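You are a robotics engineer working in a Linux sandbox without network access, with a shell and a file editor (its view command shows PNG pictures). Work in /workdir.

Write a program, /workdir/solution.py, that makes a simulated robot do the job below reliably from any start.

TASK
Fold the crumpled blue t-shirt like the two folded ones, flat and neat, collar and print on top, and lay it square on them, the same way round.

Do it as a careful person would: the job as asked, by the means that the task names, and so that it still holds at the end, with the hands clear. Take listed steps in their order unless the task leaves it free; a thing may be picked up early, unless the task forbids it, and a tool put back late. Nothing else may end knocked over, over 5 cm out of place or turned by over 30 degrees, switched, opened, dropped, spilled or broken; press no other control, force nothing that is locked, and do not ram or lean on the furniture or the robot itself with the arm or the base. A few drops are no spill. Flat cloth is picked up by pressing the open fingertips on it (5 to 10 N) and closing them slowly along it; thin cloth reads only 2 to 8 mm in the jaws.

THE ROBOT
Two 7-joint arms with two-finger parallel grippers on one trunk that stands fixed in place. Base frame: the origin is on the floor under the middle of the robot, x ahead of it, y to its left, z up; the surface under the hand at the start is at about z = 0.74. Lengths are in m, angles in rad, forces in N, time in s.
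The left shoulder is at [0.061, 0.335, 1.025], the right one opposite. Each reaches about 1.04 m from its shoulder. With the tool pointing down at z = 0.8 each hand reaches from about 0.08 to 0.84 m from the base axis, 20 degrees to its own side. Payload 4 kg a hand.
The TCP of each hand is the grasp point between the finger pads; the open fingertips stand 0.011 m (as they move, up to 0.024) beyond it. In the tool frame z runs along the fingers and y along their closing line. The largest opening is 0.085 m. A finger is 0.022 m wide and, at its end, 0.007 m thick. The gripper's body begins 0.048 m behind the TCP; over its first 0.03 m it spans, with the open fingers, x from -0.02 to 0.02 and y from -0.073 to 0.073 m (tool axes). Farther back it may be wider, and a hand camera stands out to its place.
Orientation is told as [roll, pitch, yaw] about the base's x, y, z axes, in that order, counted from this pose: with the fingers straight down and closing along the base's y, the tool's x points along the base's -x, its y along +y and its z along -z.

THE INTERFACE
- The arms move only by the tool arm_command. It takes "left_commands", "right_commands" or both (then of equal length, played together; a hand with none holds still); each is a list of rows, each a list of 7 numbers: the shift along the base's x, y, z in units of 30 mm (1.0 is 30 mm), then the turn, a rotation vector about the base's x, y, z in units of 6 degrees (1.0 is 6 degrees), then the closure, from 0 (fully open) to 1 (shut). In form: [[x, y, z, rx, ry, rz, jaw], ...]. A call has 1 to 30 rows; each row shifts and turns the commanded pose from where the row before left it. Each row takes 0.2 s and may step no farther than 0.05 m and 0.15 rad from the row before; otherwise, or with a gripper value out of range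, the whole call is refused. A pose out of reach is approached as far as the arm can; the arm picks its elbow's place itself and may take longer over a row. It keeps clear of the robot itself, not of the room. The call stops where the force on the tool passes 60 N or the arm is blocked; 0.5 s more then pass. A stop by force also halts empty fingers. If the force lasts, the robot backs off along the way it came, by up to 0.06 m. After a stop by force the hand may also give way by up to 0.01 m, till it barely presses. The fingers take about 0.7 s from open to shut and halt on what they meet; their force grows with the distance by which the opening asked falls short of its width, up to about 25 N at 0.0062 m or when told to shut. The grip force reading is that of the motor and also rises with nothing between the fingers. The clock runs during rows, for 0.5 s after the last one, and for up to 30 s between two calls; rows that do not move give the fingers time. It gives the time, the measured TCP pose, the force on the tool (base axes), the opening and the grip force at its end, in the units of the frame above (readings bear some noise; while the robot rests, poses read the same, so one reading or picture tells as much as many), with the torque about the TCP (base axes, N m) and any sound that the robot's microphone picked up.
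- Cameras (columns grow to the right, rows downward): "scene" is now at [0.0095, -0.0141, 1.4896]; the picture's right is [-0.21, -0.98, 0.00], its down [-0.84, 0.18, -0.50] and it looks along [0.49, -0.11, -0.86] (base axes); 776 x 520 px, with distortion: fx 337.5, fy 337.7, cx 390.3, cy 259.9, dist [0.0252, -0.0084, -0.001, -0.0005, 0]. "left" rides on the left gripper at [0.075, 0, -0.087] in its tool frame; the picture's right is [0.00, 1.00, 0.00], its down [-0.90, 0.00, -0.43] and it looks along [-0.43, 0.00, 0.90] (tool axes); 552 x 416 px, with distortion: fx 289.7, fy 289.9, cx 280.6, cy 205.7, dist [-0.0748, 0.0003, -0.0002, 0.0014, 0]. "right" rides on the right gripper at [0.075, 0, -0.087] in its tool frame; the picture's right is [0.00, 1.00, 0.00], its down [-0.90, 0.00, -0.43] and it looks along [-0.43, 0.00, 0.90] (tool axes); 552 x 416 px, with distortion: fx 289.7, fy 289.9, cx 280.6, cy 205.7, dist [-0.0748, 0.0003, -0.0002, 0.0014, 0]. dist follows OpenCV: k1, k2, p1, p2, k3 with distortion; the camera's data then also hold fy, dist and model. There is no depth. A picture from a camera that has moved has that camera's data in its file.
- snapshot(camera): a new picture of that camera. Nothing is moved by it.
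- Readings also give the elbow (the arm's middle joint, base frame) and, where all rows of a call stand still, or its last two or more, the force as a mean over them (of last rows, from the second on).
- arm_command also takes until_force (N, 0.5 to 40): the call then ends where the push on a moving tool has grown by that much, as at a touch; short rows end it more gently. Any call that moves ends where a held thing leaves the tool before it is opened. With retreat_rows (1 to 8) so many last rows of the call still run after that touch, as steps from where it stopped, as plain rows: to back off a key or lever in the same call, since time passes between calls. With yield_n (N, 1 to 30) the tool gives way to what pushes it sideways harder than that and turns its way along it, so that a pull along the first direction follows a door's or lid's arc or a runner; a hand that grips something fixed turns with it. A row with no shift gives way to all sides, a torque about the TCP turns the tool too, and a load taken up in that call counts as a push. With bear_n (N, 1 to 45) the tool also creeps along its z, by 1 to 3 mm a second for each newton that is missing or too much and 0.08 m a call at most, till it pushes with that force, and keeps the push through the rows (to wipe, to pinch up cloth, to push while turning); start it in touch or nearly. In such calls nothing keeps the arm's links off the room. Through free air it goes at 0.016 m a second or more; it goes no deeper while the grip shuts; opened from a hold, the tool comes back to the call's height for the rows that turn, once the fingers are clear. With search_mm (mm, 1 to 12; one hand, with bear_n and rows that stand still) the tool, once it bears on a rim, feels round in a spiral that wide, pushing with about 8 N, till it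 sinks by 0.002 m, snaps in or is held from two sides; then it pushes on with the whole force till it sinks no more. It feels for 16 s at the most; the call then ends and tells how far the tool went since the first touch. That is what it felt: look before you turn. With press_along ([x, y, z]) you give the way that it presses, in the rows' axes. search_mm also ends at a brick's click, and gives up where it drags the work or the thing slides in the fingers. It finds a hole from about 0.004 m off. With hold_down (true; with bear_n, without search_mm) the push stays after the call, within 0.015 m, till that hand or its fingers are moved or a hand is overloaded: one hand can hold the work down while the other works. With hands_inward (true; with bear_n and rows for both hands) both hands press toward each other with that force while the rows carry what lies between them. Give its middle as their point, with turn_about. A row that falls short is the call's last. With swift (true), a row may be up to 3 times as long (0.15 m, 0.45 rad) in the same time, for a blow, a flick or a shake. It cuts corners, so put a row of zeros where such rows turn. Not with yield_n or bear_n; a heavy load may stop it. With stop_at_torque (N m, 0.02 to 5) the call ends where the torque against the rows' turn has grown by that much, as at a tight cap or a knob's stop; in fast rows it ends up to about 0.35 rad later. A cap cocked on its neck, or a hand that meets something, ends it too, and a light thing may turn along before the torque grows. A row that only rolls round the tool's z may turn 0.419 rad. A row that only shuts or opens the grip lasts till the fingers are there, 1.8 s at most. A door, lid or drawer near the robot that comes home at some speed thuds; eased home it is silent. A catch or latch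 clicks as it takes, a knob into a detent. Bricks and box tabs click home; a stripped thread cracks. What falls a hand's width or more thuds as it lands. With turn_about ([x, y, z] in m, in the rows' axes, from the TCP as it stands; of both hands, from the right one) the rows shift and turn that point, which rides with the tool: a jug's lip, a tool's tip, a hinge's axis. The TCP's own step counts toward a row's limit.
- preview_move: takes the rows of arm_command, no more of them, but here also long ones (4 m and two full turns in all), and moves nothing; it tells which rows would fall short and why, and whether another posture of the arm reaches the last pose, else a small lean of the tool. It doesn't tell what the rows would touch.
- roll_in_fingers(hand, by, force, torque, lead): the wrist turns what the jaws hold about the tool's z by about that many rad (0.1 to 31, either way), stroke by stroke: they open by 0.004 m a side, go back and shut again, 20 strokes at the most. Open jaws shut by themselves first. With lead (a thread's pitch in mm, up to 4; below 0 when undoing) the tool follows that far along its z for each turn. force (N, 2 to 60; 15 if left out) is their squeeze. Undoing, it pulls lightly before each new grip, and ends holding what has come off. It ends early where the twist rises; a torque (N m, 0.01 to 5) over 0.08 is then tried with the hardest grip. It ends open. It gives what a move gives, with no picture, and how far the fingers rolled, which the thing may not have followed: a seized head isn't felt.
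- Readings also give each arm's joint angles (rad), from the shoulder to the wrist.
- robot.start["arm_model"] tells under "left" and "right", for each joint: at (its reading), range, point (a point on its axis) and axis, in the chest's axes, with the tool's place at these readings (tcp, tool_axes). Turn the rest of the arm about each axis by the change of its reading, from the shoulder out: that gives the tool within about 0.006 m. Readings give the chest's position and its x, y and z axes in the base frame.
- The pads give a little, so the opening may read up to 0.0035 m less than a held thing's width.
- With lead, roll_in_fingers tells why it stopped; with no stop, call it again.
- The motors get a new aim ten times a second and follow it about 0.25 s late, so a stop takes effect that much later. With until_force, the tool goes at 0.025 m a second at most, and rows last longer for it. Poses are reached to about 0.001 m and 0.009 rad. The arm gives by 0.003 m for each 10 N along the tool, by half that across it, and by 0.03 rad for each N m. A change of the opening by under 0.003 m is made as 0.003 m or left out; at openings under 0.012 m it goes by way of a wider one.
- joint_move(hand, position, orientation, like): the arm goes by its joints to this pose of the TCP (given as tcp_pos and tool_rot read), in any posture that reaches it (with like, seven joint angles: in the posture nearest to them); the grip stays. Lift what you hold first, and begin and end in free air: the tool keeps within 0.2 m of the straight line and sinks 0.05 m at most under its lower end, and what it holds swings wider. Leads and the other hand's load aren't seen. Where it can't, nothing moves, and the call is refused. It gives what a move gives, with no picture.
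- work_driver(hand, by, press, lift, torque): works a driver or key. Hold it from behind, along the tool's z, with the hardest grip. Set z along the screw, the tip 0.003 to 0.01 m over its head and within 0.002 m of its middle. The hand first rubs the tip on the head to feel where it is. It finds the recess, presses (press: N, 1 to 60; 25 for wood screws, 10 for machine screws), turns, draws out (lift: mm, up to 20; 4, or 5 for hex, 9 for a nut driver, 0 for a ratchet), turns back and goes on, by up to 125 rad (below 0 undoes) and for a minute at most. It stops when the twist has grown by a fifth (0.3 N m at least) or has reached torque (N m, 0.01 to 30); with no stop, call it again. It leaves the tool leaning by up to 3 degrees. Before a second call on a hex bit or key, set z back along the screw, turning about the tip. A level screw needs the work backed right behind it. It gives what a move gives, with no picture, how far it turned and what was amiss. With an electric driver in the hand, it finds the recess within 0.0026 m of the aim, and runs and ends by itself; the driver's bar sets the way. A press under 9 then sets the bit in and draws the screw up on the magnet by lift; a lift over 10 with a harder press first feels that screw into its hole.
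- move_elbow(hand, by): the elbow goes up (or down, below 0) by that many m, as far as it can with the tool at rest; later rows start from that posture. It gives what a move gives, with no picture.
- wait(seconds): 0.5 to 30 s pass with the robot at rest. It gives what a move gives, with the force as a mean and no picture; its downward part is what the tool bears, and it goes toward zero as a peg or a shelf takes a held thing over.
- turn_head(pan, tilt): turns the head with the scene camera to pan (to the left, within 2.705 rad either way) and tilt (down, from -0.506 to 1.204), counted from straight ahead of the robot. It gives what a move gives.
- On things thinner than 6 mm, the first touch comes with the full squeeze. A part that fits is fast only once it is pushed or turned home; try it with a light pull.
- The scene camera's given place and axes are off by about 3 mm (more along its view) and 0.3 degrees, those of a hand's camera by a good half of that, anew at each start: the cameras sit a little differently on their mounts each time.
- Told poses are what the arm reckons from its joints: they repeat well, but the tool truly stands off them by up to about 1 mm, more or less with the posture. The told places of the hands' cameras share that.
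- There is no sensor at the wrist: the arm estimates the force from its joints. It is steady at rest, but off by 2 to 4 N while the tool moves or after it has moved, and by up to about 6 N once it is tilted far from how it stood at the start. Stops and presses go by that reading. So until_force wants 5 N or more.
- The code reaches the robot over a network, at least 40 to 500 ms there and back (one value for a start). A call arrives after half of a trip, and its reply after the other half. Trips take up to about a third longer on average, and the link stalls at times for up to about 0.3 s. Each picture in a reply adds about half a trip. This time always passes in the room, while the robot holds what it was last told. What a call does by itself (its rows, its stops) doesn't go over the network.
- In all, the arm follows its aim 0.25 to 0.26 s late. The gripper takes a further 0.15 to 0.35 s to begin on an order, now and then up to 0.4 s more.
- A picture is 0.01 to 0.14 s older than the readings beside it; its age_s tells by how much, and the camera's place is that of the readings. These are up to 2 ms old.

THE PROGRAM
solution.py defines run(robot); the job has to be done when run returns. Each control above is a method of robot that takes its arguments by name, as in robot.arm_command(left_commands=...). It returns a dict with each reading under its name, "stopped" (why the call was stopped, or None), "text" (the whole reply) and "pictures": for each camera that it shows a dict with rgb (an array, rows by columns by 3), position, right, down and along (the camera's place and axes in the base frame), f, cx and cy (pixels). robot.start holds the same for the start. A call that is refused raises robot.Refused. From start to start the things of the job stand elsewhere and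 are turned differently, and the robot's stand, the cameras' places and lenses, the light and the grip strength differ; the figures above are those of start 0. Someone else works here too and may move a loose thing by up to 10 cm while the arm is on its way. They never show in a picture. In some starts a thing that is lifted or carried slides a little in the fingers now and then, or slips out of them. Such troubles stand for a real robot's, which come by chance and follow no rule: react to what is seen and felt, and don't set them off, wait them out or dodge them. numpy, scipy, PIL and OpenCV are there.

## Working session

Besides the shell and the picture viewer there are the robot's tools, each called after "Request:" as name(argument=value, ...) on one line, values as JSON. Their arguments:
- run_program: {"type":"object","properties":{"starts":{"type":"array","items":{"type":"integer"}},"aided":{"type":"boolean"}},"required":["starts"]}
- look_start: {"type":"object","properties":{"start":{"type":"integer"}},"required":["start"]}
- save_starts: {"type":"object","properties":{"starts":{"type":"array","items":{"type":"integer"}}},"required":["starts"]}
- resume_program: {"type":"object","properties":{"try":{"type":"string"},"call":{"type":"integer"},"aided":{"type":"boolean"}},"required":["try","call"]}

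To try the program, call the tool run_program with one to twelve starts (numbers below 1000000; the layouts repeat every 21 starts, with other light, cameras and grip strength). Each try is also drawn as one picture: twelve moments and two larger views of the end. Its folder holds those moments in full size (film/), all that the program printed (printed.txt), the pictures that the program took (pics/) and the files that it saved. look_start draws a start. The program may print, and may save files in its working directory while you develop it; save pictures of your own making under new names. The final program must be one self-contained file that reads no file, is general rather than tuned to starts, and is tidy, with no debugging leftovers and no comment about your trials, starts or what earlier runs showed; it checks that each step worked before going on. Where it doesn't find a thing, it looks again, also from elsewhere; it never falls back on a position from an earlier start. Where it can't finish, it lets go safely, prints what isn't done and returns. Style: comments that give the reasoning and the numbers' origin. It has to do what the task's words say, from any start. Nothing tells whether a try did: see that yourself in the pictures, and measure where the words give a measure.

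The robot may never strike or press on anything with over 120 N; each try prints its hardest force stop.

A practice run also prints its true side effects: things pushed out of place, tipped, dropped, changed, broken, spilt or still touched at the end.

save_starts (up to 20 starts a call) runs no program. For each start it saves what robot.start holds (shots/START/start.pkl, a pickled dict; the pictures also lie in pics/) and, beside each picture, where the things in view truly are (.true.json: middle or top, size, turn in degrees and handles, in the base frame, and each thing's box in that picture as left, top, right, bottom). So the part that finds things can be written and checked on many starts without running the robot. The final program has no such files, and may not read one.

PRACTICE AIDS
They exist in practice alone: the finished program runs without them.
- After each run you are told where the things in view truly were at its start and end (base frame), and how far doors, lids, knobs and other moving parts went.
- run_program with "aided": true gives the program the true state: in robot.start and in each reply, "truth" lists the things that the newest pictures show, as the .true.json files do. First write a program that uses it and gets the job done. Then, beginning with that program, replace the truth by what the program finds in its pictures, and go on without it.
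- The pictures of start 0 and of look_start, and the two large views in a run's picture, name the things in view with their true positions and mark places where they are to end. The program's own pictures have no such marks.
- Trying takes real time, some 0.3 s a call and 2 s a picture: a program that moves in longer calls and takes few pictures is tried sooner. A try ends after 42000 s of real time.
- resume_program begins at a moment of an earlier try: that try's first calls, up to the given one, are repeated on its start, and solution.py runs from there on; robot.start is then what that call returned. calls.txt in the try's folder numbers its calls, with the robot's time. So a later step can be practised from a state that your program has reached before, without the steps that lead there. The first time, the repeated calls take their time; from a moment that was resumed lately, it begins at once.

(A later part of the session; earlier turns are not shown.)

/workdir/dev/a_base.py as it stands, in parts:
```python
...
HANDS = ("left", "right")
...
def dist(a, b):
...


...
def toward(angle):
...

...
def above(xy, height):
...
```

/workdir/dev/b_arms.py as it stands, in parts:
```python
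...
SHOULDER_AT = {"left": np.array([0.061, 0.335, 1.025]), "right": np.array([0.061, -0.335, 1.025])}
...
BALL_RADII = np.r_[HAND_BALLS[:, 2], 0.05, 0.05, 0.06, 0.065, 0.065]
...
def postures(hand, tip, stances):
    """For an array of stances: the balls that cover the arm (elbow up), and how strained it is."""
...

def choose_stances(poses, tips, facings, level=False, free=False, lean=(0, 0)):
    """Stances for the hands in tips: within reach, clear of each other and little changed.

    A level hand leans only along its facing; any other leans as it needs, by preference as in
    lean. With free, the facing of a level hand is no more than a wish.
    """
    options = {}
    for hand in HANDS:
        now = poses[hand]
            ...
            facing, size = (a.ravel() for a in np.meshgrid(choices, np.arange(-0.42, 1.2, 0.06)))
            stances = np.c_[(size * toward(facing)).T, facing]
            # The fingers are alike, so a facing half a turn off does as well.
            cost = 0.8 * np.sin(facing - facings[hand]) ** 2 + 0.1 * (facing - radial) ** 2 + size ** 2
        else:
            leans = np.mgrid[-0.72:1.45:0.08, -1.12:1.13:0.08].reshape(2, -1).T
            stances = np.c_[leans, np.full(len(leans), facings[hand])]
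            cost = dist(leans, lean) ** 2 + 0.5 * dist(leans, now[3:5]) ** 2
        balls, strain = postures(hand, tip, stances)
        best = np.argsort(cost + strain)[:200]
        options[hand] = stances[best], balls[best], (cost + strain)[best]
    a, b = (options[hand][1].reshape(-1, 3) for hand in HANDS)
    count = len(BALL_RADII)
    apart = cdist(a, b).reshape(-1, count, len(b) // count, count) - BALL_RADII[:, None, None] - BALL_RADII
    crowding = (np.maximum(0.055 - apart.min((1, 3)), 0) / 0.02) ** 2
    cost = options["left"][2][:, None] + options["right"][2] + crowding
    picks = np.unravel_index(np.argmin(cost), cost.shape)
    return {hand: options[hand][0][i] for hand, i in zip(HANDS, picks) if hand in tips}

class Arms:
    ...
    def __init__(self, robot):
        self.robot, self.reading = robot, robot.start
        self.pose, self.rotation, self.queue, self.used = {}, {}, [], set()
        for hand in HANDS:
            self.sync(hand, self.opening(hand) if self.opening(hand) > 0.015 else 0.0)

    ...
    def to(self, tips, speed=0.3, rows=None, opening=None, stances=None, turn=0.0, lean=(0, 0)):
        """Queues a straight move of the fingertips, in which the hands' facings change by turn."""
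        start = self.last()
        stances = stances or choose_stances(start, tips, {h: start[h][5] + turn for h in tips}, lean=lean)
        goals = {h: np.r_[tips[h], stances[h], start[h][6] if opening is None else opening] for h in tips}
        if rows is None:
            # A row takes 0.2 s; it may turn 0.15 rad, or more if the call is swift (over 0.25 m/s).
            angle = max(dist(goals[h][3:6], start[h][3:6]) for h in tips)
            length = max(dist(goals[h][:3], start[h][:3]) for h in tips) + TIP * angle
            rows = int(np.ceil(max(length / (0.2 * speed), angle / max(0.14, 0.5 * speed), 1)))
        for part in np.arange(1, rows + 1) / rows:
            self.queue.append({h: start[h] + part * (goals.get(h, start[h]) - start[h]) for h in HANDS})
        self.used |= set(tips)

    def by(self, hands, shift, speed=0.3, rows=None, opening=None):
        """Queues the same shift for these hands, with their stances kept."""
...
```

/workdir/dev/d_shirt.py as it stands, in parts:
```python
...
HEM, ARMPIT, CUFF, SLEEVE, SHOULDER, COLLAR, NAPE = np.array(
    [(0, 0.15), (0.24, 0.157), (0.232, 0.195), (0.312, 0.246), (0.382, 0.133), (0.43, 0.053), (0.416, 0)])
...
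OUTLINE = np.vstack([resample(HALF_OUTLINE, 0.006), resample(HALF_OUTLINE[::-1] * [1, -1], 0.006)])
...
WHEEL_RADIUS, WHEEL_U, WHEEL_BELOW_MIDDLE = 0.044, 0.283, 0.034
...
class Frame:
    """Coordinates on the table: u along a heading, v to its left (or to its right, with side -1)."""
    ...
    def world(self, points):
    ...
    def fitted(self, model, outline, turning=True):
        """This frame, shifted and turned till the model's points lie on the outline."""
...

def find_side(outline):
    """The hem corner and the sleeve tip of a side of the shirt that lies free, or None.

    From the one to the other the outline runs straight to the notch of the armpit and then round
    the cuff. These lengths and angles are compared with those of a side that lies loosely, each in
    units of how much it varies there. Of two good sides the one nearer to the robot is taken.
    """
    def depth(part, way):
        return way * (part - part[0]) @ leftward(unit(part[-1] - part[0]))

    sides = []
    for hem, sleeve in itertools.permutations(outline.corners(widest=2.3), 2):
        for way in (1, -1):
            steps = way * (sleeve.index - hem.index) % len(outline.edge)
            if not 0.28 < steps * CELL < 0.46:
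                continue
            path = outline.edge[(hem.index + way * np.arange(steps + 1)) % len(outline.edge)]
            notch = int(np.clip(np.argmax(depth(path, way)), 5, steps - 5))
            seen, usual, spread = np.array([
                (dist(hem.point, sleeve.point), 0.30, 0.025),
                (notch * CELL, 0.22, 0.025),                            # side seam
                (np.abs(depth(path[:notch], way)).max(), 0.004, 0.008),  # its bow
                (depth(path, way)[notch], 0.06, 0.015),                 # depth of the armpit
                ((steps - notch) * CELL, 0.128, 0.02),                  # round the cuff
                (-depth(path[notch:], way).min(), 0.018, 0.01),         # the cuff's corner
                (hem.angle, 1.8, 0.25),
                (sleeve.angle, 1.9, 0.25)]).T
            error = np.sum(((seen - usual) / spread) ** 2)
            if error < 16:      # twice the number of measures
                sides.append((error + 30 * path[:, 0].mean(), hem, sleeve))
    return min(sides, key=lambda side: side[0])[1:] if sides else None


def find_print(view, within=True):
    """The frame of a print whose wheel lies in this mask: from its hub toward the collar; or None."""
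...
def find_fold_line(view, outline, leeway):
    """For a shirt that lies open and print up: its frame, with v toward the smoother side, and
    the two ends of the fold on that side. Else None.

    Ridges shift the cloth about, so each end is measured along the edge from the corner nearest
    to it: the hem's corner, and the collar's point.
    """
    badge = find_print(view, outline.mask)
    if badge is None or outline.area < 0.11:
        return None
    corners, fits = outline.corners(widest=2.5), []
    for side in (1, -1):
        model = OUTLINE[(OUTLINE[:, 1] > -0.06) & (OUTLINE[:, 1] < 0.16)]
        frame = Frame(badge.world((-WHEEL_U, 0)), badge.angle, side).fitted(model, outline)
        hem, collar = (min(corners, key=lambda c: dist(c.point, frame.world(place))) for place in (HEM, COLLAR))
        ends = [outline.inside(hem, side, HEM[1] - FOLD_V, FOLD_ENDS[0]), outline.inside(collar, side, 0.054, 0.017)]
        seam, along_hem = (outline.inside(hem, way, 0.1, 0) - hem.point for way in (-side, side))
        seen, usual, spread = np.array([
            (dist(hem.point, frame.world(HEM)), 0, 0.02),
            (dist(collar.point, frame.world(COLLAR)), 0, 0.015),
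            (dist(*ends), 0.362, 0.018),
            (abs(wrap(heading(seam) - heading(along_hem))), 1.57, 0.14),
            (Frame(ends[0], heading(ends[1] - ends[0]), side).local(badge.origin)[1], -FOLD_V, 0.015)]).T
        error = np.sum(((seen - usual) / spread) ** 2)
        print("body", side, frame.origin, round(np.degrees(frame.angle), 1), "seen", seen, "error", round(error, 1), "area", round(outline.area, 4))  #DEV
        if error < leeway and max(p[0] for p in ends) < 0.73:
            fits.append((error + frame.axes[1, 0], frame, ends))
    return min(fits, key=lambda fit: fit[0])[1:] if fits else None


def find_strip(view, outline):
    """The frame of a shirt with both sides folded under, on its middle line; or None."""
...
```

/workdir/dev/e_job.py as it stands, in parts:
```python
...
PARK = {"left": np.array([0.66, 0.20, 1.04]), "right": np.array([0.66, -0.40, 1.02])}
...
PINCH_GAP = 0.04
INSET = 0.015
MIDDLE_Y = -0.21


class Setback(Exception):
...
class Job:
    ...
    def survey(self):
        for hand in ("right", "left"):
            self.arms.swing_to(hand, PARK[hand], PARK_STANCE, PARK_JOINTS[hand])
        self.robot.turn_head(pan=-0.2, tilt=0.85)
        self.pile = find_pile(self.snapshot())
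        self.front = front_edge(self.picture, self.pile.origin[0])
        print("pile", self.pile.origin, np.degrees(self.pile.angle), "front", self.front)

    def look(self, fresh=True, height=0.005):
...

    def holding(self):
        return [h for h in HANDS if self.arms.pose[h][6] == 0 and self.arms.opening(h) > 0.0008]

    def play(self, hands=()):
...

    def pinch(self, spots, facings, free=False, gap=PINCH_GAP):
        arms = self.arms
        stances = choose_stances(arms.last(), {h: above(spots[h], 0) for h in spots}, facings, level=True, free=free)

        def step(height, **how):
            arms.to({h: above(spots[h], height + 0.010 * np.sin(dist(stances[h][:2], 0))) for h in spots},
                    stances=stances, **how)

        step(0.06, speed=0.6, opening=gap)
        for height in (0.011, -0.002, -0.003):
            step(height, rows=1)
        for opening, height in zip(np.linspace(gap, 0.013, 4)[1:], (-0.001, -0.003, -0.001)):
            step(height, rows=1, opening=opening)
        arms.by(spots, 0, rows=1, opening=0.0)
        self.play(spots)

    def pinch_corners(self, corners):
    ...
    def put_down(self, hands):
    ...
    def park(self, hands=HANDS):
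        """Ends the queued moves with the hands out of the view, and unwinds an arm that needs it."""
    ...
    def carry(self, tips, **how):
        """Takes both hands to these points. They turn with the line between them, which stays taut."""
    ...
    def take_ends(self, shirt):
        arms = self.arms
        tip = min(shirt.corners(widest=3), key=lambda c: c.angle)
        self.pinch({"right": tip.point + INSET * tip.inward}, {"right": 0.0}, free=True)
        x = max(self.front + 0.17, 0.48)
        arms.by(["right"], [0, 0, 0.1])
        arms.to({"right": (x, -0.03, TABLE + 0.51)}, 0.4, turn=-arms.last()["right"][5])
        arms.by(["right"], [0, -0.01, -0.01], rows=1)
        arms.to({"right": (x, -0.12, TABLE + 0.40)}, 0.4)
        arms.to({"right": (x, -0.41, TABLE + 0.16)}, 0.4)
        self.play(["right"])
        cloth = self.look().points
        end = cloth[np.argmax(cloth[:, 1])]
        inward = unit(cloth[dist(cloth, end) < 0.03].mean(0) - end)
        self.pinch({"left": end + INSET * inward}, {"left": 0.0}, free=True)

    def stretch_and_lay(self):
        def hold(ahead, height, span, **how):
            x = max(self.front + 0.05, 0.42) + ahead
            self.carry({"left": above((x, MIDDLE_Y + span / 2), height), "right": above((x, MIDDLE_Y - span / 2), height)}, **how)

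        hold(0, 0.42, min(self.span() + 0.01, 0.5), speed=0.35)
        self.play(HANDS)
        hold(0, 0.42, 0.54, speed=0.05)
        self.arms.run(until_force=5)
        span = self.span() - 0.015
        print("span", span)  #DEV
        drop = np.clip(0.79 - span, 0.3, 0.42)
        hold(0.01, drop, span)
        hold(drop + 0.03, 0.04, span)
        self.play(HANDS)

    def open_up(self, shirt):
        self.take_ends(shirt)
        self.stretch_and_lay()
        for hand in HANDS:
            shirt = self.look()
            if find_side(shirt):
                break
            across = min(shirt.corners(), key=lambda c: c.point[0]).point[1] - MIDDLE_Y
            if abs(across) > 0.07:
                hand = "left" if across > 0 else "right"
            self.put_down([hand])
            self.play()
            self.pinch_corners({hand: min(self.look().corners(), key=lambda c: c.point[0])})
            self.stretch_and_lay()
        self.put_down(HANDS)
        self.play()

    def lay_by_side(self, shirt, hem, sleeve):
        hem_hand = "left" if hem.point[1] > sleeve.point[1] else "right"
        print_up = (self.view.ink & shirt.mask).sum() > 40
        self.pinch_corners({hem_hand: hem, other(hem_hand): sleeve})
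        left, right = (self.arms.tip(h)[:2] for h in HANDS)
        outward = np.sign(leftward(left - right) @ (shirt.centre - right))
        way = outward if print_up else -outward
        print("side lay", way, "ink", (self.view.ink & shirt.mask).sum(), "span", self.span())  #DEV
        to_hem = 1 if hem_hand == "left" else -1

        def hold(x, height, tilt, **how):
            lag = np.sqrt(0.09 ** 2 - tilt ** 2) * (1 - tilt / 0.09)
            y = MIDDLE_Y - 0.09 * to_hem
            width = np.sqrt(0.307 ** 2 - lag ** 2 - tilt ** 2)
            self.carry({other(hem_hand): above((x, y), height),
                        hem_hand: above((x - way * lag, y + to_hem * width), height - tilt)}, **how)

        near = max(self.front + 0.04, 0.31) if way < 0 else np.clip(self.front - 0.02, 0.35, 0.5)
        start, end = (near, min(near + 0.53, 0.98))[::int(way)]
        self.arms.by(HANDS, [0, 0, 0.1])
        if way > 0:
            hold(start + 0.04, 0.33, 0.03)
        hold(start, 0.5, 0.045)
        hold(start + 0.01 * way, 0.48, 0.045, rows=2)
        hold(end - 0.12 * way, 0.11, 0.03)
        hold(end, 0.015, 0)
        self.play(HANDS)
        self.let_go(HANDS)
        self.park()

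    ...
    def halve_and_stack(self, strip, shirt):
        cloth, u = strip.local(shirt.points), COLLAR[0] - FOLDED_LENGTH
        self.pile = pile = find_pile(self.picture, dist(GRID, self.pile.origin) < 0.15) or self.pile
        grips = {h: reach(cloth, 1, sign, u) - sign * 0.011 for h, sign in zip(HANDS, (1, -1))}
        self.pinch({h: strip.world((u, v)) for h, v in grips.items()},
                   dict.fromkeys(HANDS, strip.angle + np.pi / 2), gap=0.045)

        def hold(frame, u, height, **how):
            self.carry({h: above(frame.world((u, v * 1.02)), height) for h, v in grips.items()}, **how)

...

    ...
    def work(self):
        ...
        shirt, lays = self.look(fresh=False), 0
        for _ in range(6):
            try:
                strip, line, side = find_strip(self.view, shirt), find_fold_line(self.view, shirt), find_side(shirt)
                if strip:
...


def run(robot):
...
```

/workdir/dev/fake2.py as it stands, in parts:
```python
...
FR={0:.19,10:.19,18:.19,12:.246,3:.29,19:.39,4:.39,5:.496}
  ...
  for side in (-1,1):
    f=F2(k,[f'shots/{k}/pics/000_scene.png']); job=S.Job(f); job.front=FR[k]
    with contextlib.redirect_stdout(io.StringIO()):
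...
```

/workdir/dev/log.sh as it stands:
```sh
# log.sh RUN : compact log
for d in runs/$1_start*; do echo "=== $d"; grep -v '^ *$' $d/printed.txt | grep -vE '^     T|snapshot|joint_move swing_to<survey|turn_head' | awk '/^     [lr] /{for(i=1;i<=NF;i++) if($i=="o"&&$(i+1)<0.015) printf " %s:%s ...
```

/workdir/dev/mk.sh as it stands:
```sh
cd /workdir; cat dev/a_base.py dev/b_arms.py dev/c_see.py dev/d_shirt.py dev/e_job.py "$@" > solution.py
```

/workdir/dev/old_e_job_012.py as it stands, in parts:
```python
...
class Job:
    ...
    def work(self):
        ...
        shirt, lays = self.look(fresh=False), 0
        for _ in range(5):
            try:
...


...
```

View /workdir/dev/m.jpg

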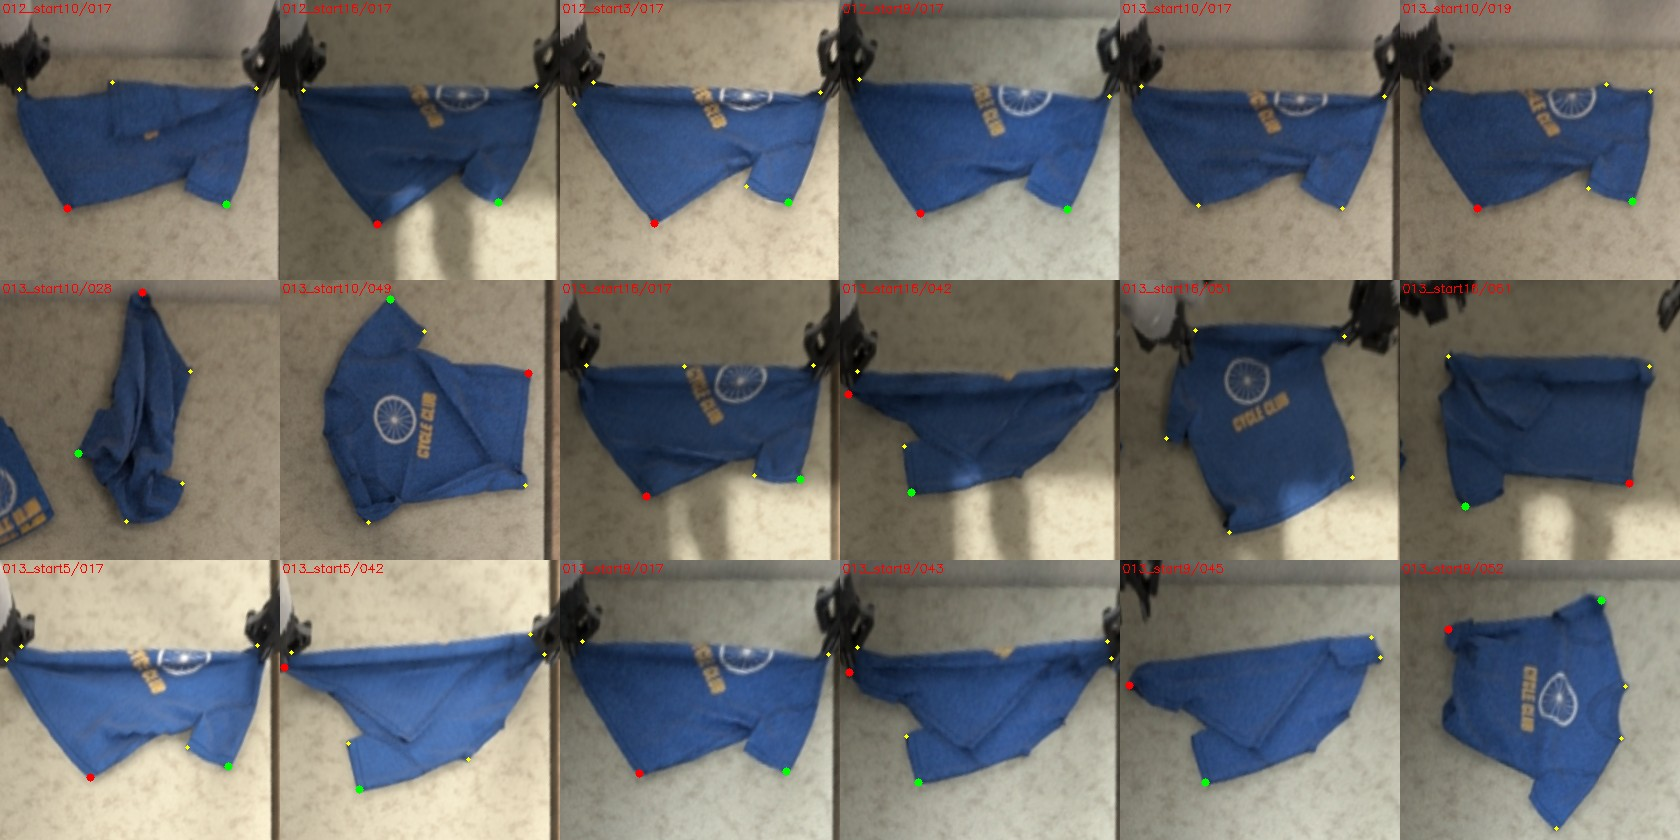

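```bash
cd /workdir; python3 - <<'E'
p='dev/b_arms.py'; s=open(p).read()
s=s.replace("def choose_stances(poses, tips, facings, level=False","def choose_stances(poses, tips, facings, wall, level=False")
s=s.replace("""        balls, strain = postures(hand, tip, stances)
""","""        balls, strain = postures(hand, tip, stances)
        strain += (np.maximum((balls[..., 0] + BALL_RADII).max(1) - wall + 0.03, 0) / 0.01) ** 2
""")
s=s.replace("{h: start[h][5] + turn for h in tips}, lean=lean)","{h: start[h][5] + turn for h in tips}, self.wall, lean=lean)")
s=s.replace("self.robot, self.reading = robot, robot.start\n","self.robot, self.reading, self.wall = robot, robot.start, np.inf\n")
open(p,'w').write(s)

p='dev/d_shirt.py'; s=open(p).read()
s=s.replace("def find_side(outline):","def find_side(outline, within_reach, leeway):")
s=s.replace("""    for hem, sleeve in itertools.permutations(outline.corners(widest=2.3), 2):""","""    corners = [c for c in outline.corners(widest=2.5) if within_reach(c.point) and outline.area > 0.075]
    for hem, sleeve in itertools.permutations(corners, 2):""")
s=s.replace("(hem.angle, 1.8, 0.25)","(hem.angle, 1.9, 0.25)").replace("if error < 16:      # twice the number of measures","if error < leeway:")
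s=s.replace("""    for side in (1, -1):
        model = OUTLINE[(OUTLINE[:, 1] > -0.06) & (OUTLINE[:, 1] < 0.16)]
        frame = Frame(badge.world((-WHEEL_U, 0)), badge.angle, side).fitted(model, outline)
""","""    model = OUTLINE[(OUTLINE[:, 1] > -0.06) & (OUTLINE[:, 1] < 0.16)]
    for side, angle in itertools.product((1, -1), badge.angle + np.array([-0.15, 0.15])):
        frame = Frame(badge.origin - WHEEL_U * toward(angle), angle, side).fitted(model, outline)
""")
s=s.replace("(dist(hem.point, frame.world(HEM)), 0, 0.02)","(dist(hem.point, frame.world(HEM)), 0, 0.025)").replace("(dist(collar.point, frame.world(COLLAR)), 0, 0.015)","(dist(collar.point, frame.world(COLLAR)), 0, 0.02)").replace("1.57, 0.14)","1.6, 0.16)")
open(p,'w').write(s)

p='dev/e_job.py'; s=open(p).read()
def swap(a,b,new):
    global s
    i=s.index(a); j=s.index(b,i); s=s[:i]+new+s[j:]
s=s.replace("""        print("pile", self.pile.origin""","""        self.arms.wall = self.front + TABLE_DEPTH
        self.far = min(self.arms.wall - 0.07, 0.98)
        print("pile", self.pile.origin""")
s=s.replace("MIDDLE_Y = -0.21\n","MIDDLE_Y = -0.21\nTABLE_DEPTH = 0.70\n")
s=s.replace("facings, level=True, free=free)","facings, arms.wall, True, free)")
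s=s.replace("def pinch(self, spots, facings, free=False, gap=PINCH_GAP):","def pinch(self, spots, facings, free=False, gap=PINCH_GAP, ridge=0.0058):")
s=s.replace("""        arms.by(spots, 0, rows=1, opening=0.0)
""","""        for opening in (0.0, ridge, 0.0):
            arms.by(spots, 0, rows=1, opening=opening)
""")
s=s.replace("gap=0.045)","gap=0.045, ridge=0.0075)")
s=s.replace("""    def holding(self):""","""    def within_reach(self, point):
        return self.front + 0.01 < point[0] < self.far + 0.01 and point[1] > -0.49

    def holding(self):""")
s=s.replace("""        tip = min(shirt.corners(widest=3), key=lambda c: c.angle)
""","""        if dist(arms.tip("left"), PARK["left"]) > 0.02:
            self.park()
        corners = shirt.corners(widest=3)
        badge = find_print(self.view, shirt.mask)
        collar = [badge.world((COLLAR[0] - WHEEL_U, v)) for v in (-COLLAR[1], COLLAR[1])] if badge else np.zeros((1, 2))
        tip = min(corners, key=lambda c: c.angle - 1.5 * (dist(collar, c.point).min() < 0.03)
                  + 5 * (not self.within_reach(c.point)) + 10 * max(dist(c.point, SHOULDER_AT["right"][:2]) - 0.83, 0))
""")
swap("    def stretch_and_lay","    def lay_by_side",'''    def stretch_and_lay(self):
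        def hold(ahead, height, span, **how):
            x = min(max(self.front + 0.05, 0.42) + ahead, self.far)
            self.carry({"left": above((x, MIDDLE_Y + span / 2), height), "right": above((x, MIDDLE_Y - span / 2), height)}, **how)

        hold(0, 0.42, min(self.span() + 0.01, 0.5), speed=0.35)
        self.play(HANDS)
        hold(0, 0.42, 0.54, speed=0.05)
        self.arms.run(until_force=5)
        self.play(HANDS)
        span = self.span() - 0.015
        print("span", span)  #DEV
        drop = np.clip(0.79 - span, 0.3, 0.42)
        hold(0.01, drop, span)
        hold(drop + 0.03, 0.04, span)
        self.play(HANDS)

    def open_up(self, shirt):
        self.take_ends(shirt)
        self.stretch_and_lay()
        for hand in HANDS:
            shirt = self.look()
            if find_side(shirt, self.within_reach, 14):
                break
            across = min(shirt.corners(), key=lambda c: c.point[0]).point[1] - MIDDLE_Y
            if abs(across) > 0.15:
                hand = "left" if across > 0 else "right"
            self.put_down([hand])
            self.play()
            self.pinch_corners({hand: min(self.look().corners(), key=lambda c: c.point[0])})
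            self.stretch_and_lay()
        self.put_down(HANDS)
        self.play()

''')
s=s.replace("lag = np.sqrt(0.09 ** 2 - tilt ** 2) * (1 - tilt / 0.09)","lag = 0.045 - 1.1 * tilt")
s=s.replace("(near, min(near + 0.53, 0.98))","(near, min(near + 0.53, self.far - 0.01))")
s=s.replace("""            hold(start + 0.04, 0.33, 0.03)
        hold(start, 0.5, 0.045)
        hold(start + 0.01 * way, 0.48, 0.045, rows=2)
        hold(end - 0.12 * way, 0.11, 0.03)
""","""            hold(start + 0.04, 0.33, 0.02)
        hold(start, 0.5, 0.025)
        hold(start + 0.01 * way, 0.48, 0.025, rows=2)
        hold(end - 0.12 * way, 0.11, 0.02)
""")
s=s.replace("y = MIDDLE_Y - 0.09 * to_hem","y = MIDDLE_Y - 0.115 * to_hem")
s=s.replace("strip, line, side = find_strip(self.view, shirt), find_fold_line(self.view, shirt), find_side(shirt)",
"""strip, line = find_strip(self.view, shirt), find_fold_line(self.view, shirt, 8 + 6 * lays)
                side = find_side(shirt, self.within_reach, 20)""")
s=s.replace("for _ in range(6):","for _ in range(5):")
open(p,'w').write(s)
s=open('dev/fake2.py').read().replace("job.front=FR[k]","job.front=FR[k]; job.arms.wall=job.front+0.7; job.far=min(job.arms.wall-0.07,0.98)"); open('dev/fake2.py','w').write(s)
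E
sh dev/mk.sh; python3 dev/fake2.py 0 10 19 5 2>&1 | grep -v 'side lay' | cut -c1-200; sh dev/mk.sh dev/z_debug.py; python3 dev/fake.py 10 runs/012_start10/pics/{006,010,017,019,025,041,041}_scene.png | grep -v '^ *$' | cut -c1-160 | grep -vE '^     [lr] '; python3 dev/t12.py 'runs/013_start5/pics/*scene.png'
```

```text
0 side -1 pile [0.44 0.21] 0
0 side 1 pile [0.44 0.21] 0
    ['fold_sides'] clear 0.051 ['right limit 0.85', 'right limit 0.86', 'right limit 0.87']
10 side -1 pile [0.51 0.23] 29
10 side 1 pile [0.51 0.23] 29
    ['fold_sides'] clear 0.057 ['right limit 0.86', 'right limit 0.87']
19 side -1 pile [0.62 0.2 ] -29
19 side 1 pile [0.62 0.2 ] -29
    ['fold_sides'] clear 0.079 ['right limit 0.86']
    ['park', 'peek'] clear 0.035 []
5 side -1 pile [0.68 0.25] 8
5 side 1 pile [0.68 0.25] 8
q [-0.161  0.454 -0.024  1.342 -0.045  1.     0.159]
#1 [0s t=0.0] joint_move swing_to<survey<work  
q [ 0.322  0.471  0.107  1.248  0.036  1.084 -0.247]
#2 [0s t=0.0] joint_move swing_to<survey<work  
#3 [0s t=0.0] turn_head survey<work  
#4 [0s t=0.0] snapshot snapshot<survey<work  
pile [0.513 0.227] 29.53326664970846 front 0.18999999999999906
#5 [1s t=3.6] arm_command play<pinch<take_ends 13 
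     WARN right limit 0.87
#6 [1s t=7.8] arm_command play<take_ends<open_up 16 
#7 [1s t=7.8] snapshot snapshot<look<take_ends<open_up  
#8 [1s t=11.4] arm_command play<pinch<take_ends 13 
     WARN right limit 0.89
#9 [1s t=13.8] arm_command play<stretch_and_lay<open_up 7 
     WARN left limit 0.87
     WARN right limit 0.88 elbow x 0.06
#10 [1s t=16.4] arm_command stretch_and_lay<open_up<work 8 
span 0.525
     WARN left limit 0.85
     WARN right elbow x 0.07
#11 [1s t=19.6] arm_command play<stretch_and_lay<open_up 11 
#12 [1s t=19.6] snapshot snapshot<look<open_up<work  
#13 [2s t=21.4] arm_command play<open_up<work 4 
#14 [2s t=21.4] snapshot snapshot<look<work  
#15 [2s t=24.6] arm_command play<pinch<pinch_corners 11 
side lay -1.0 ink 64 span 0.30929900430185353
#16 [2s t=30.6] arm_command play<lay_by_side<work 25 
#17 [2s t=33.0] arm_command park<lay_by_side<work 7 
#18 [2s t=33.0] snapshot snapshot<look<work  
body 1 [0.419 0.012] -67.8 seen [ 0.014  0.008  0.367  1.798 -0.076] error 2.9 area 0.1332
body 1 [0.414 0.01 ] -65.2 seen [ 0.017  0.017  0.367  1.798 -0.076] error 3.6 area 0.1332
body -1 [0.45  0.023] -71.3 seen [ 0.005  0.011  0.371  1.615 -0.079] error 1.2 area 0.1332
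body -1 [0.446 0.022] -69.9 seen [ 0.006  0.005  0.371  1.615 -0.079] error 0.9 area 0.1332
#19 [3s t=36.8] arm_command play<pinch<fold_sides 14 
#20 [3s t=41.8] arm_command play<fold_sides<work 20 
#21 [3s t=41.8] snapshot snapshot<fold_sides<work  
#22 [4s t=46.0] arm_command play<fold_sides<work 16 
#23 [4s t=48.6] arm_command park<fold_sides<work 8 
#24 [4s t=48.6] snapshot snapshot<look<work  
strip [0.54  0.009] -92.1 [ 0.085  0.095  0.094  0.092  0.088  0.088  0.088  0.085  0.083 -0.094 -0.09  -0.089 -0.088 -0.085 -0.081 -0.085 -0.089 -0.091] hem -0
#25 [4s t=52.2] arm_command play<pinch<halve_and_stack 13 
#26 [5s t=59.2] arm_command play<halve_and_stack<work 30 
#27 [5s t=59.2] snapshot snapshot<halve_and_stack<work  
#28 [6s t=63.0] arm_command play<halve_and_stack<work 14 
#29 [6s t=63.0] snapshot snapshot<halve_and_stack<work  
#30 [6s t=67.0] arm_command park<peek<halve_and_stack 15 
#31 [6s t=67.0] snapshot peek<halve_and_stack<work  
#32 [6s t=69.6] arm_command park<peek<halve_and_stack 8 
#33 [6s t=69.6] snapshot snapshot<peek<halve_and_stack<work  
013_start5/pics/025_scene.png
body 1 [0.7296 0.0458] -85.3 seen [ 0.0177  0.0153  0.3557  1.7371 -0.073 ] error 3.2 area 0.1287
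body 1 [0.7088 0.0313] -75.1 seen [ 0.0357  0.0491  0.3557  1.7371 -0.073 ] error 10.2 area 0.1287
body -1 [0.7574 0.0403] -85.9 seen [ 0.0194  0.0243  0.3485  1.7963 -0.099 ] error 4.5 area 0.1287
body -1 [0.7388 0.0352] -78.1 seen [ 0.026   0.0568  0.3626  1.7963 -0.0321] error 25.5 area 0.1287
013_start5/pics/031_scene.png
body 1 [0.6966 0.0654] -76.2 seen [ 0.0303  0.1409  0.3721  1.5096 -0.0197] error 73.7 area 0.1231
body 1 [ 0.6159 -0.0161] -45.6 seen [ 0.1229  0.0847  0.2805  1.5096 -0.1837] error 101.9 area 0.1231
body -1 [0.7387 0.0318] -84.1 seen [ 0.0237  0.0474  0.3284  1.8155 -0.0811] error 12.2 area 0.1231
body -1 [0.6561 0.0543] -60.2 seen [ 0.0928  0.1136  0.3284  1.8155 -0.0811] error 51.7 area 0.1231
```

Request:
run_program(starts=[16,10,9,5], aided=true)

```text
start 16: the program ran to its end; ended at 151 s after 40 calls; force stops 0; side effects: none; picture: runs/014_start16/film.png
truly, at the start (base frame, m): blue t-shirt middle [0.611, -0.133, 0.765], its own corners (two of the hem, then the upper outer ends) [[0.546, -0.152, 0.742], [0.616, -0.157, 0.767], [0.568, -0.061, 0.741], [0.61, -0.213, 0.741]], the middle of its top edge [0.66, -0.044, 0.741], 20% lying open; folded blue t-shirt middle [0.688, 0.196, 0.771], turned -114.0 degrees; folded blue t-shirt middle [0.681, 0.195, 0.75], turned -117.0 degrees
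truly, at the end (base frame, m): blue t-shirt middle [0.681, 0.222, 0.787], its own corners (two of the hem, then the upper outer ends) [[0.794, 0.261, 0.768], [0.726, 0.101, 0.783], [0.736, 0.173, 0.788], [0.755, 0.323, 0.741]], the middle of its top edge [0.794, 0.17, 0.8], 38% lying open; folded blue t-shirt middle [0.688, 0.196, 0.771], turned -114.0 degrees; folded blue t-shirt middle [0.681, 0.195, 0.75], turned -117.0 degrees

start 10: the program ran to its end; ended at 144 s after 36 calls; force stops 0; side effects: none; picture: runs/014_start10/film.png
truly, at the start (base frame, m): blue t-shirt middle [0.421, -0.102, 0.765], its own corners (two of the hem, then the upper outer ends) [[0.354, -0.093, 0.742], [0.416, -0.127, 0.767], [0.411, -0.019, 0.741], [0.388, -0.175, 0.741]], the middle of its top edge [0.502, -0.041, 0.741], 21% lying open; folded blue t-shirt middle [0.514, 0.225, 0.771], turned -59.0 degrees; folded blue t-shirt middle [0.516, 0.214, 0.75], turned -62.0 degrees
truly, at the end (base frame, m): blue t-shirt middle [0.493, 0.205, 0.792], its own corners (two of the hem, then the upper outer ends) [[0.562, 0.344, 0.789], [0.61, 0.187, 0.789], [0.543, 0.248, 0.787], [0.471, 0.281, 0.788]], the middle of its top edge [0.588, 0.256, 0.788], 34% lying open; folded blue t-shirt middle [0.514, 0.225, 0.771], turned -59.0 degrees; folded blue t-shirt middle [0.516, 0.214, 0.75], turned -62.0 degrees

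start 9: the program ran to its end; ended at 114 s after 33 calls; force stops 0; side effects: none; picture: runs/014_start9/film.png
truly, at the start (base frame, m): blue t-shirt middle [0.516, -0.107, 0.765], its own corners (two of the hem, then the upper outer ends) [[0.454, -0.081, 0.742], [0.505, -0.129, 0.767], [0.527, -0.024, 0.741], [0.466, -0.169, 0.741]], the middle of its top edge [0.61, -0.068, 0.741], 21% lying open; folded blue t-shirt middle [0.442, 0.222, 0.771], turned -75.0 degrees; folded blue t-shirt middle [0.444, 0.22, 0.75], turned -78.0 degrees
truly, at the end (base frame, m): blue t-shirt middle [0.42, 0.221, 0.789], its own corners (two of the hem, then the upper outer ends) [[0.509, 0.341, 0.748], [0.551, 0.154, 0.791], [0.464, 0.257, 0.787], [0.428, 0.319, 0.78]], the middle of its top edge [0.524, 0.243, 0.792], 34% lying open; folded blue t-shirt middle [0.442, 0.222, 0.771], turned -75.0 degrees; folded blue t-shirt middle [0.444, 0.22, 0.75], turned -78.0 degrees

start 5: the program ran to its end; ended at 134 s after 40 calls; force stops 0; side effects: none; picture: runs/014_start5/film.png
truly, at the start (base frame, m): blue t-shirt middle [0.681, -0.101, 0.765], its own corners (two of the hem, then the upper outer ends) [[0.62, -0.13, 0.742], [0.69, -0.124, 0.767], [0.628, -0.037, 0.741], [0.693, -0.18, 0.741]], the middle of its top edge [0.716, -0.006, 0.741], 20% lying open; folded blue t-shirt middle [0.685, 0.242, 0.771], turned -82.0 degrees; folded blue t-shirt middle [0.687, 0.239, 0.75], turned -84.0 degrees; hub axle middle [0.225, -0.58, 0.833], turned 180.0 degrees
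truly, at the end (base frame, m): blue t-shirt middle [0.818, -0.223, 0.745], its own corners (two of the hem, then the upper outer ends) [[0.873, -0.46, 0.757], [0.744, -0.257, 0.746], [0.894, 0.037, 0.751], [0.636, -0.359, 0.746]], the middle of its top edge [0.695, -0.109, 0.742], 65% lying open; folded blue t-shirt middle [0.685, 0.242, 0.771], turned -82.0 degrees; folded blue t-shirt middle [0.687, 0.239, 0.75], turned -84.0 degrees
```

```bash
cd /workdir; sh dev/log.sh 014 | cut -c1-260 | grep -v '^body' ; python3 - <<'E'
import cv2,numpy as np,glob
ims=[cv2.imread(sorted(glob.glob(f'runs/014_start{k}/pics/*_left.png'))[-1]) for k in (16,10,9)]
cv2.imwrite('dev/m1.jpg',np.hstack(ims),[1,90])
E
```

```text
=== runs/014_start10

pile [0.513 0.227] 29.399504655007206 front 0.18999999999999906
#5 [31.3] pinch<take_ends 13  r:0.0061/5.5
#6 [36.1] take_ends<open_up 16  r:0.0023/25.4
#8 [41.9] pinch<take_ends 13  l:0.0036/25.6
#9 [45.0] stretch_and_lay<open_up 7  l:0.0036/26.0 r:0.0023/25.5
#10 [47.2] stretch_and_lay<open_up 6 stopped in row 4 (left hand): ; the commanded pose now l l:0.0036/25.7 r:0.0023/26.0
span 0.461469832885447
#11 [51.6] stretch_and_lay<open_up 13  l:0.0036/25.5 r:0.0023/25.8
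#13 [55.1] open_up 4 
strip [ 0.712 -0.019] -91.2 [ 0.108  0.11   0.106  0.106  0.105  0.103  0.109  0.116  0.098 -0.116 -0.122 -0.112 -0.1   -0.083 -0.081 -0.109 -0.126 -0.132] hem -0.056 whe
#15 [64.4] pinch<pinch_corners 11  l:0.0036/26.0 r:0.0032/25.6
side lay -1.0 ink 152 span 0.3005369879589939
#16 [71.7] lay_by_side 26  l:0.0036/26.1 r:0.0032/26.1
#17 [75.3] park<lay_by_side 7 
#19 [89.1] pinch<fold_sides 14  l:0.0071/6.8 r:0.0036/25.4
#20 [95.5] fold_sides 21  l:0.0061/3.6 r:0.0032/26.1
#22 [100.8] fold_sides 16  l:0.0061/3.4 r:0.0032/25.7
#23 [103.4] park<fold_sides 8 
     !! left hand out of reach, approached as far as the arm can: row 3 (row 3: the arm would meet the other arm; short by 0.015 m and 0.0 rad)
#24 [105.6] park<fold_sides 2 
     !! left hand out of reach, approached as far as the arm can: row 1 (row 1: the arm would meet the other arm; short by 0.041 m and 0.0 rad)
#25 [108.8] joint_move swing_to<park<fold_sides  
#26 [111.4] joint_move swing_to<park<fold_sides  
strip [ 0.375 -0.085] -0.8 [ 0.092  0.097  0.101  0.103  0.104  0.1    0.101  0.099  0.097 -0.094 -0.097 -0.099 -0.101 -0.102 -0.102 -0.102 -0.101 -0.101] hem -0.03 wheel
#28 [125.7] pinch<halve_and_stack 15  l:0.0048/16.4 r:0.0063/13.1
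#29 [130.7] halve_and_stack 19  l:0.0044/15.7 r:0.0061/11.6
#31 [135.1] halve_and_stack 14  l:0.0044/15.2 r:0.0053/25.6
#33 [140.6] park<peek<halve_and_stack 15 
#35 [143.4] park<peek<halve_and_stack 8 
=== runs/014_start16

pile [0.684 0.197] -24.219476854550233 front 0.39399999999999924
#5 [26.8] pinch<take_ends 13  r:0.0023/42.2
#6 [31.5] take_ends<open_up 16  r:0.0023/42.4
#8 [40.5] pinch<take_ends 13  l:0.0029/42.6
#9 [43.5] stretch_and_lay<open_up 7  l:0.0029/42.9 r:0.0023/43.1
#10 [46.1] stretch_and_lay<open_up 7 stopped in row 5 (left hand): ; the commanded pose now l l:0.0029/42.8 r:0.0023/43.3
span 0.4603331661154852
#11 [50.6] stretch_and_lay<open_up 13  l:0.0029/42.6 r:0.0023/42.6
#13 [53.1] open_up 4 
#15 [62.0] pinch<pinch_corners 11  l:0.002/43.0 r:0.0032/42.9
side lay -1.0 ink 81 span 0.28584935999665584
#16 [69.4] lay_by_side 27  l:0.002/43.1 r:0.0032/42.6
#17 [72.7] park<lay_by_side 6 
#19 [81.8] pinch<pinch_corners 13  l:0.0036/43.0 r:0.0032/42.3
side lay -1.0 ink 386 span 0.3078994622656468
#20 [89.5] lay_by_side 29  l:0.0036/42.7 r:0.0032/42.4
#21 [92.1] park<lay_by_side 6 
#23 [101.6] pinch<fold_sides 14  l:0.0023/42.5 r:0.0032/42.9
#24 [107.1] fold_sides 21  l:0.0023/42.9 r:0.0032/42.8
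#26 [113.3] fold_sides 16  l:0.0023/43.0 r:0.0029/42.8
#27 [118.4] park<fold_sides 8 stopped in row 8 (left hand): the arm was blocked (upper arm on something outside); the commanded pose is now the m
#28 [119.9] park<fold_sides 2 
#29 [123.6] joint_move swing_to<park<fold_sides  
#30 [125.8] joint_move swing_to<park<fold_sides  
strip [ 0.417 -0.107] -1.3 [ 0.089  0.098  0.1    0.101  0.098  0.094  0.091  0.088  0.087 -0.098 -0.095 -0.096 -0.093 -0.095 -0.094 -0.093 -0.092 -0.09 ] hem -0.012 whee
#32 [135.7] pinch<halve_and_stack 15  l:0.0029/43.3 r:0.0036/42.5
#33 [140.8] halve_and_stack 17  l:0.0029/42.5 r:0.0036/42.7
#35 [144.9] halve_and_stack 14  l:0.0023/42.2 r:0.0032/42.8
#37 [149.2] park<peek<halve_and_stack 11 
#39 [151.1] park<peek<halve_and_stack 4 
=== runs/014_start5

pile [0.683 0.244] 7.220979172498496 front 0.49599999999999933
#5 [26.6] pinch<take_ends 13  r:0.0021/27.6
#6 [30.3] take_ends<open_up 16  r:0.0021/27.4
#8 [38.9] pinch<take_ends 12  l:0.0029/27.6
#9 [41.8] stretch_and_lay<open_up 7  l:0.0029/27.7 r:0.0021/27.8
#10 [44.1] stretch_and_lay<open_up 6 stopped in row 5 (left hand): ; the commanded pose now l l:0.0029/27.5 r:0.0025/28.2
span 0.471515504818987
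#11 [47.6] stretch_and_lay<open_up 10  l:0.0029/27.7 r:0.0021/27.8
#13 [50.8] open_up 4 
strip [ 0.825 -0.018] -88.6 [ 0.118  0.115  0.115  0.114  0.11   0.108  0.102  0.107  0.105 -0.102 -0.137 -0.148 -0.127 -0.101 -0.074 -0.098 -0.119 -0.126] hem -0.055 whe
#15 [59.4] pinch<pinch_corners 12  l:0.0025/27.4 r:0.0032/27.8
side lay -1.0 ink 89 span 0.2515748062247775
#16 [66.2] lay_by_side 25  l:0.0025/27.2 r:0.0032/27.8
#17 [68.7] park<lay_by_side 6 
#19 [77.9] pinch<fold_sides 14  l:0.0036/27.8 r:0.0032/28.0
#20 [83.3] fold_sides 21  l:0.0032/27.4 r:0.0032/27.6
#22 [87.6] fold_sides 16  l:0.0032/28.1 r:0.0032/27.8
     !! left hand out of reach, approached as far as the arm can: row 12 (row 12: the arm would meet the other arm; short by 0.026 m and 0.017 rad)
Setback: a move was cut short
#23 [93.0] park<clear 13 
     !! left hand out of reach, approached as far as the arm can: row 8 (row 8: the arm would meet the other arm; short by 0.003 m and 0.0 rad)
#24 [94.8] park<clear 2 
#25 [98.0] joint_move swing_to<park<clear  
#26 [102.8] joint_move swing_to<park<clear  
#28 [107.9] pinch<take_ends 13  r:0.0032/27.4
#29 [111.8] take_ends<open_up 16  r:0.0032/27.2
#31 [116.2] pinch<take_ends 12  l:0.0025/27.7
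#32 [118.6] stretch_and_lay<open_up 7  l:0.0025/27.3 r:0.0032/27.8
#33 [121.5] stretch_and_lay<open_up 7 stopped in row 7 (left hand): ; the commanded pose now l:0.0025/28.1 r:0.0032/27.7
span 0.4971514652150595
#34 [124.5] stretch_and_lay<open_up 11  l:0.0025/27.7 r:0.0032/28.2
#36 [127.0] open_up 4 
#38 [130.0] pinch<pinch_corners 13 
     !! left hand out of reach, approached as far as the arm can: row 4 (row 4: the arm would meet the other arm; short by 0.039 m and 0.07 rad)
Setback: a move was cut short
#39 [134.0] park<clear 11 
=== runs/014_start9

pile [0.448 0.227] 14.108153952913677 front 0.2479999999999991
#5 [22.4] pinch<take_ends 13  r:0.0023/37.1
#6 [27.1] take_ends<open_up 16  r:0.0023/37.4
#8 [32.1] pinch<take_ends 13  l:0.0029/37.8
#9 [34.5] stretch_and_lay<open_up 7  l:0.0029/37.8 r:0.002/37.9
#10 [36.8] stretch_and_lay<open_up 7 stopped in row 4 (left hand): ; the commanded pose now l l:0.0029/37.9 r:0.002/37.2
span 0.4539630782306445
#11 [40.9] stretch_and_lay<open_up 13  l:0.0029/38.1 r:0.0023/38.1
#13 [43.4] open_up 4 
strip [ 0.701 -0.025] -88.8 [ 0.123  0.12   0.113  0.116  0.108  0.108  0.102  0.103  0.097 -0.126 -0.134 -0.121 -0.108 -0.093 -0.082 -0.098 -0.113 -0.12 ] hem -0.056 whe
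#15 [52.5] pinch<pinch_corners 12  l:0.0023/37.6 r:0.0036/38.0
side lay -1.0 ink 180 span 0.3067575829302441
#16 [59.5] lay_by_side 26  l:0.0023/38.0 r:0.0036/37.8
#17 [63.0] park<lay_by_side 7 
#19 [72.3] pinch<fold_sides 14  l:0.0032/37.8 r:0.0032/37.9
#20 [78.2] fold_sides 20  l:0.0032/37.5 r:0.0032/37.9
#22 [83.6] fold_sides 16  l:0.0032/37.7 r:0.0032/38.1
#23 [87.8] park<fold_sides 8 
strip [ 0.393 -0.07 ] -1.3 [ 0.097  0.102  0.106  0.105  0.095  0.099  0.097  0.096  0.095 -0.102 -0.101 -0.1   -0.101 -0.101 -0.1   -0.099 -0.098 -0.096] hem -0.023 whee
#25 [97.4] pinch<halve_and_stack 15  l:0.0043/37.8 r:0.0043/37.8
#26 [102.5] halve_and_stack 17  l:0.0043/37.8 r:0.004/37.4
#28 [106.4] halve_and_stack 14  l:0.0043/38.2 r:0.004/38.0
#30 [111.6] park<peek<halve_and_stack 14 
#32 [113.8] park<peek<halve_and_stack 7 
```

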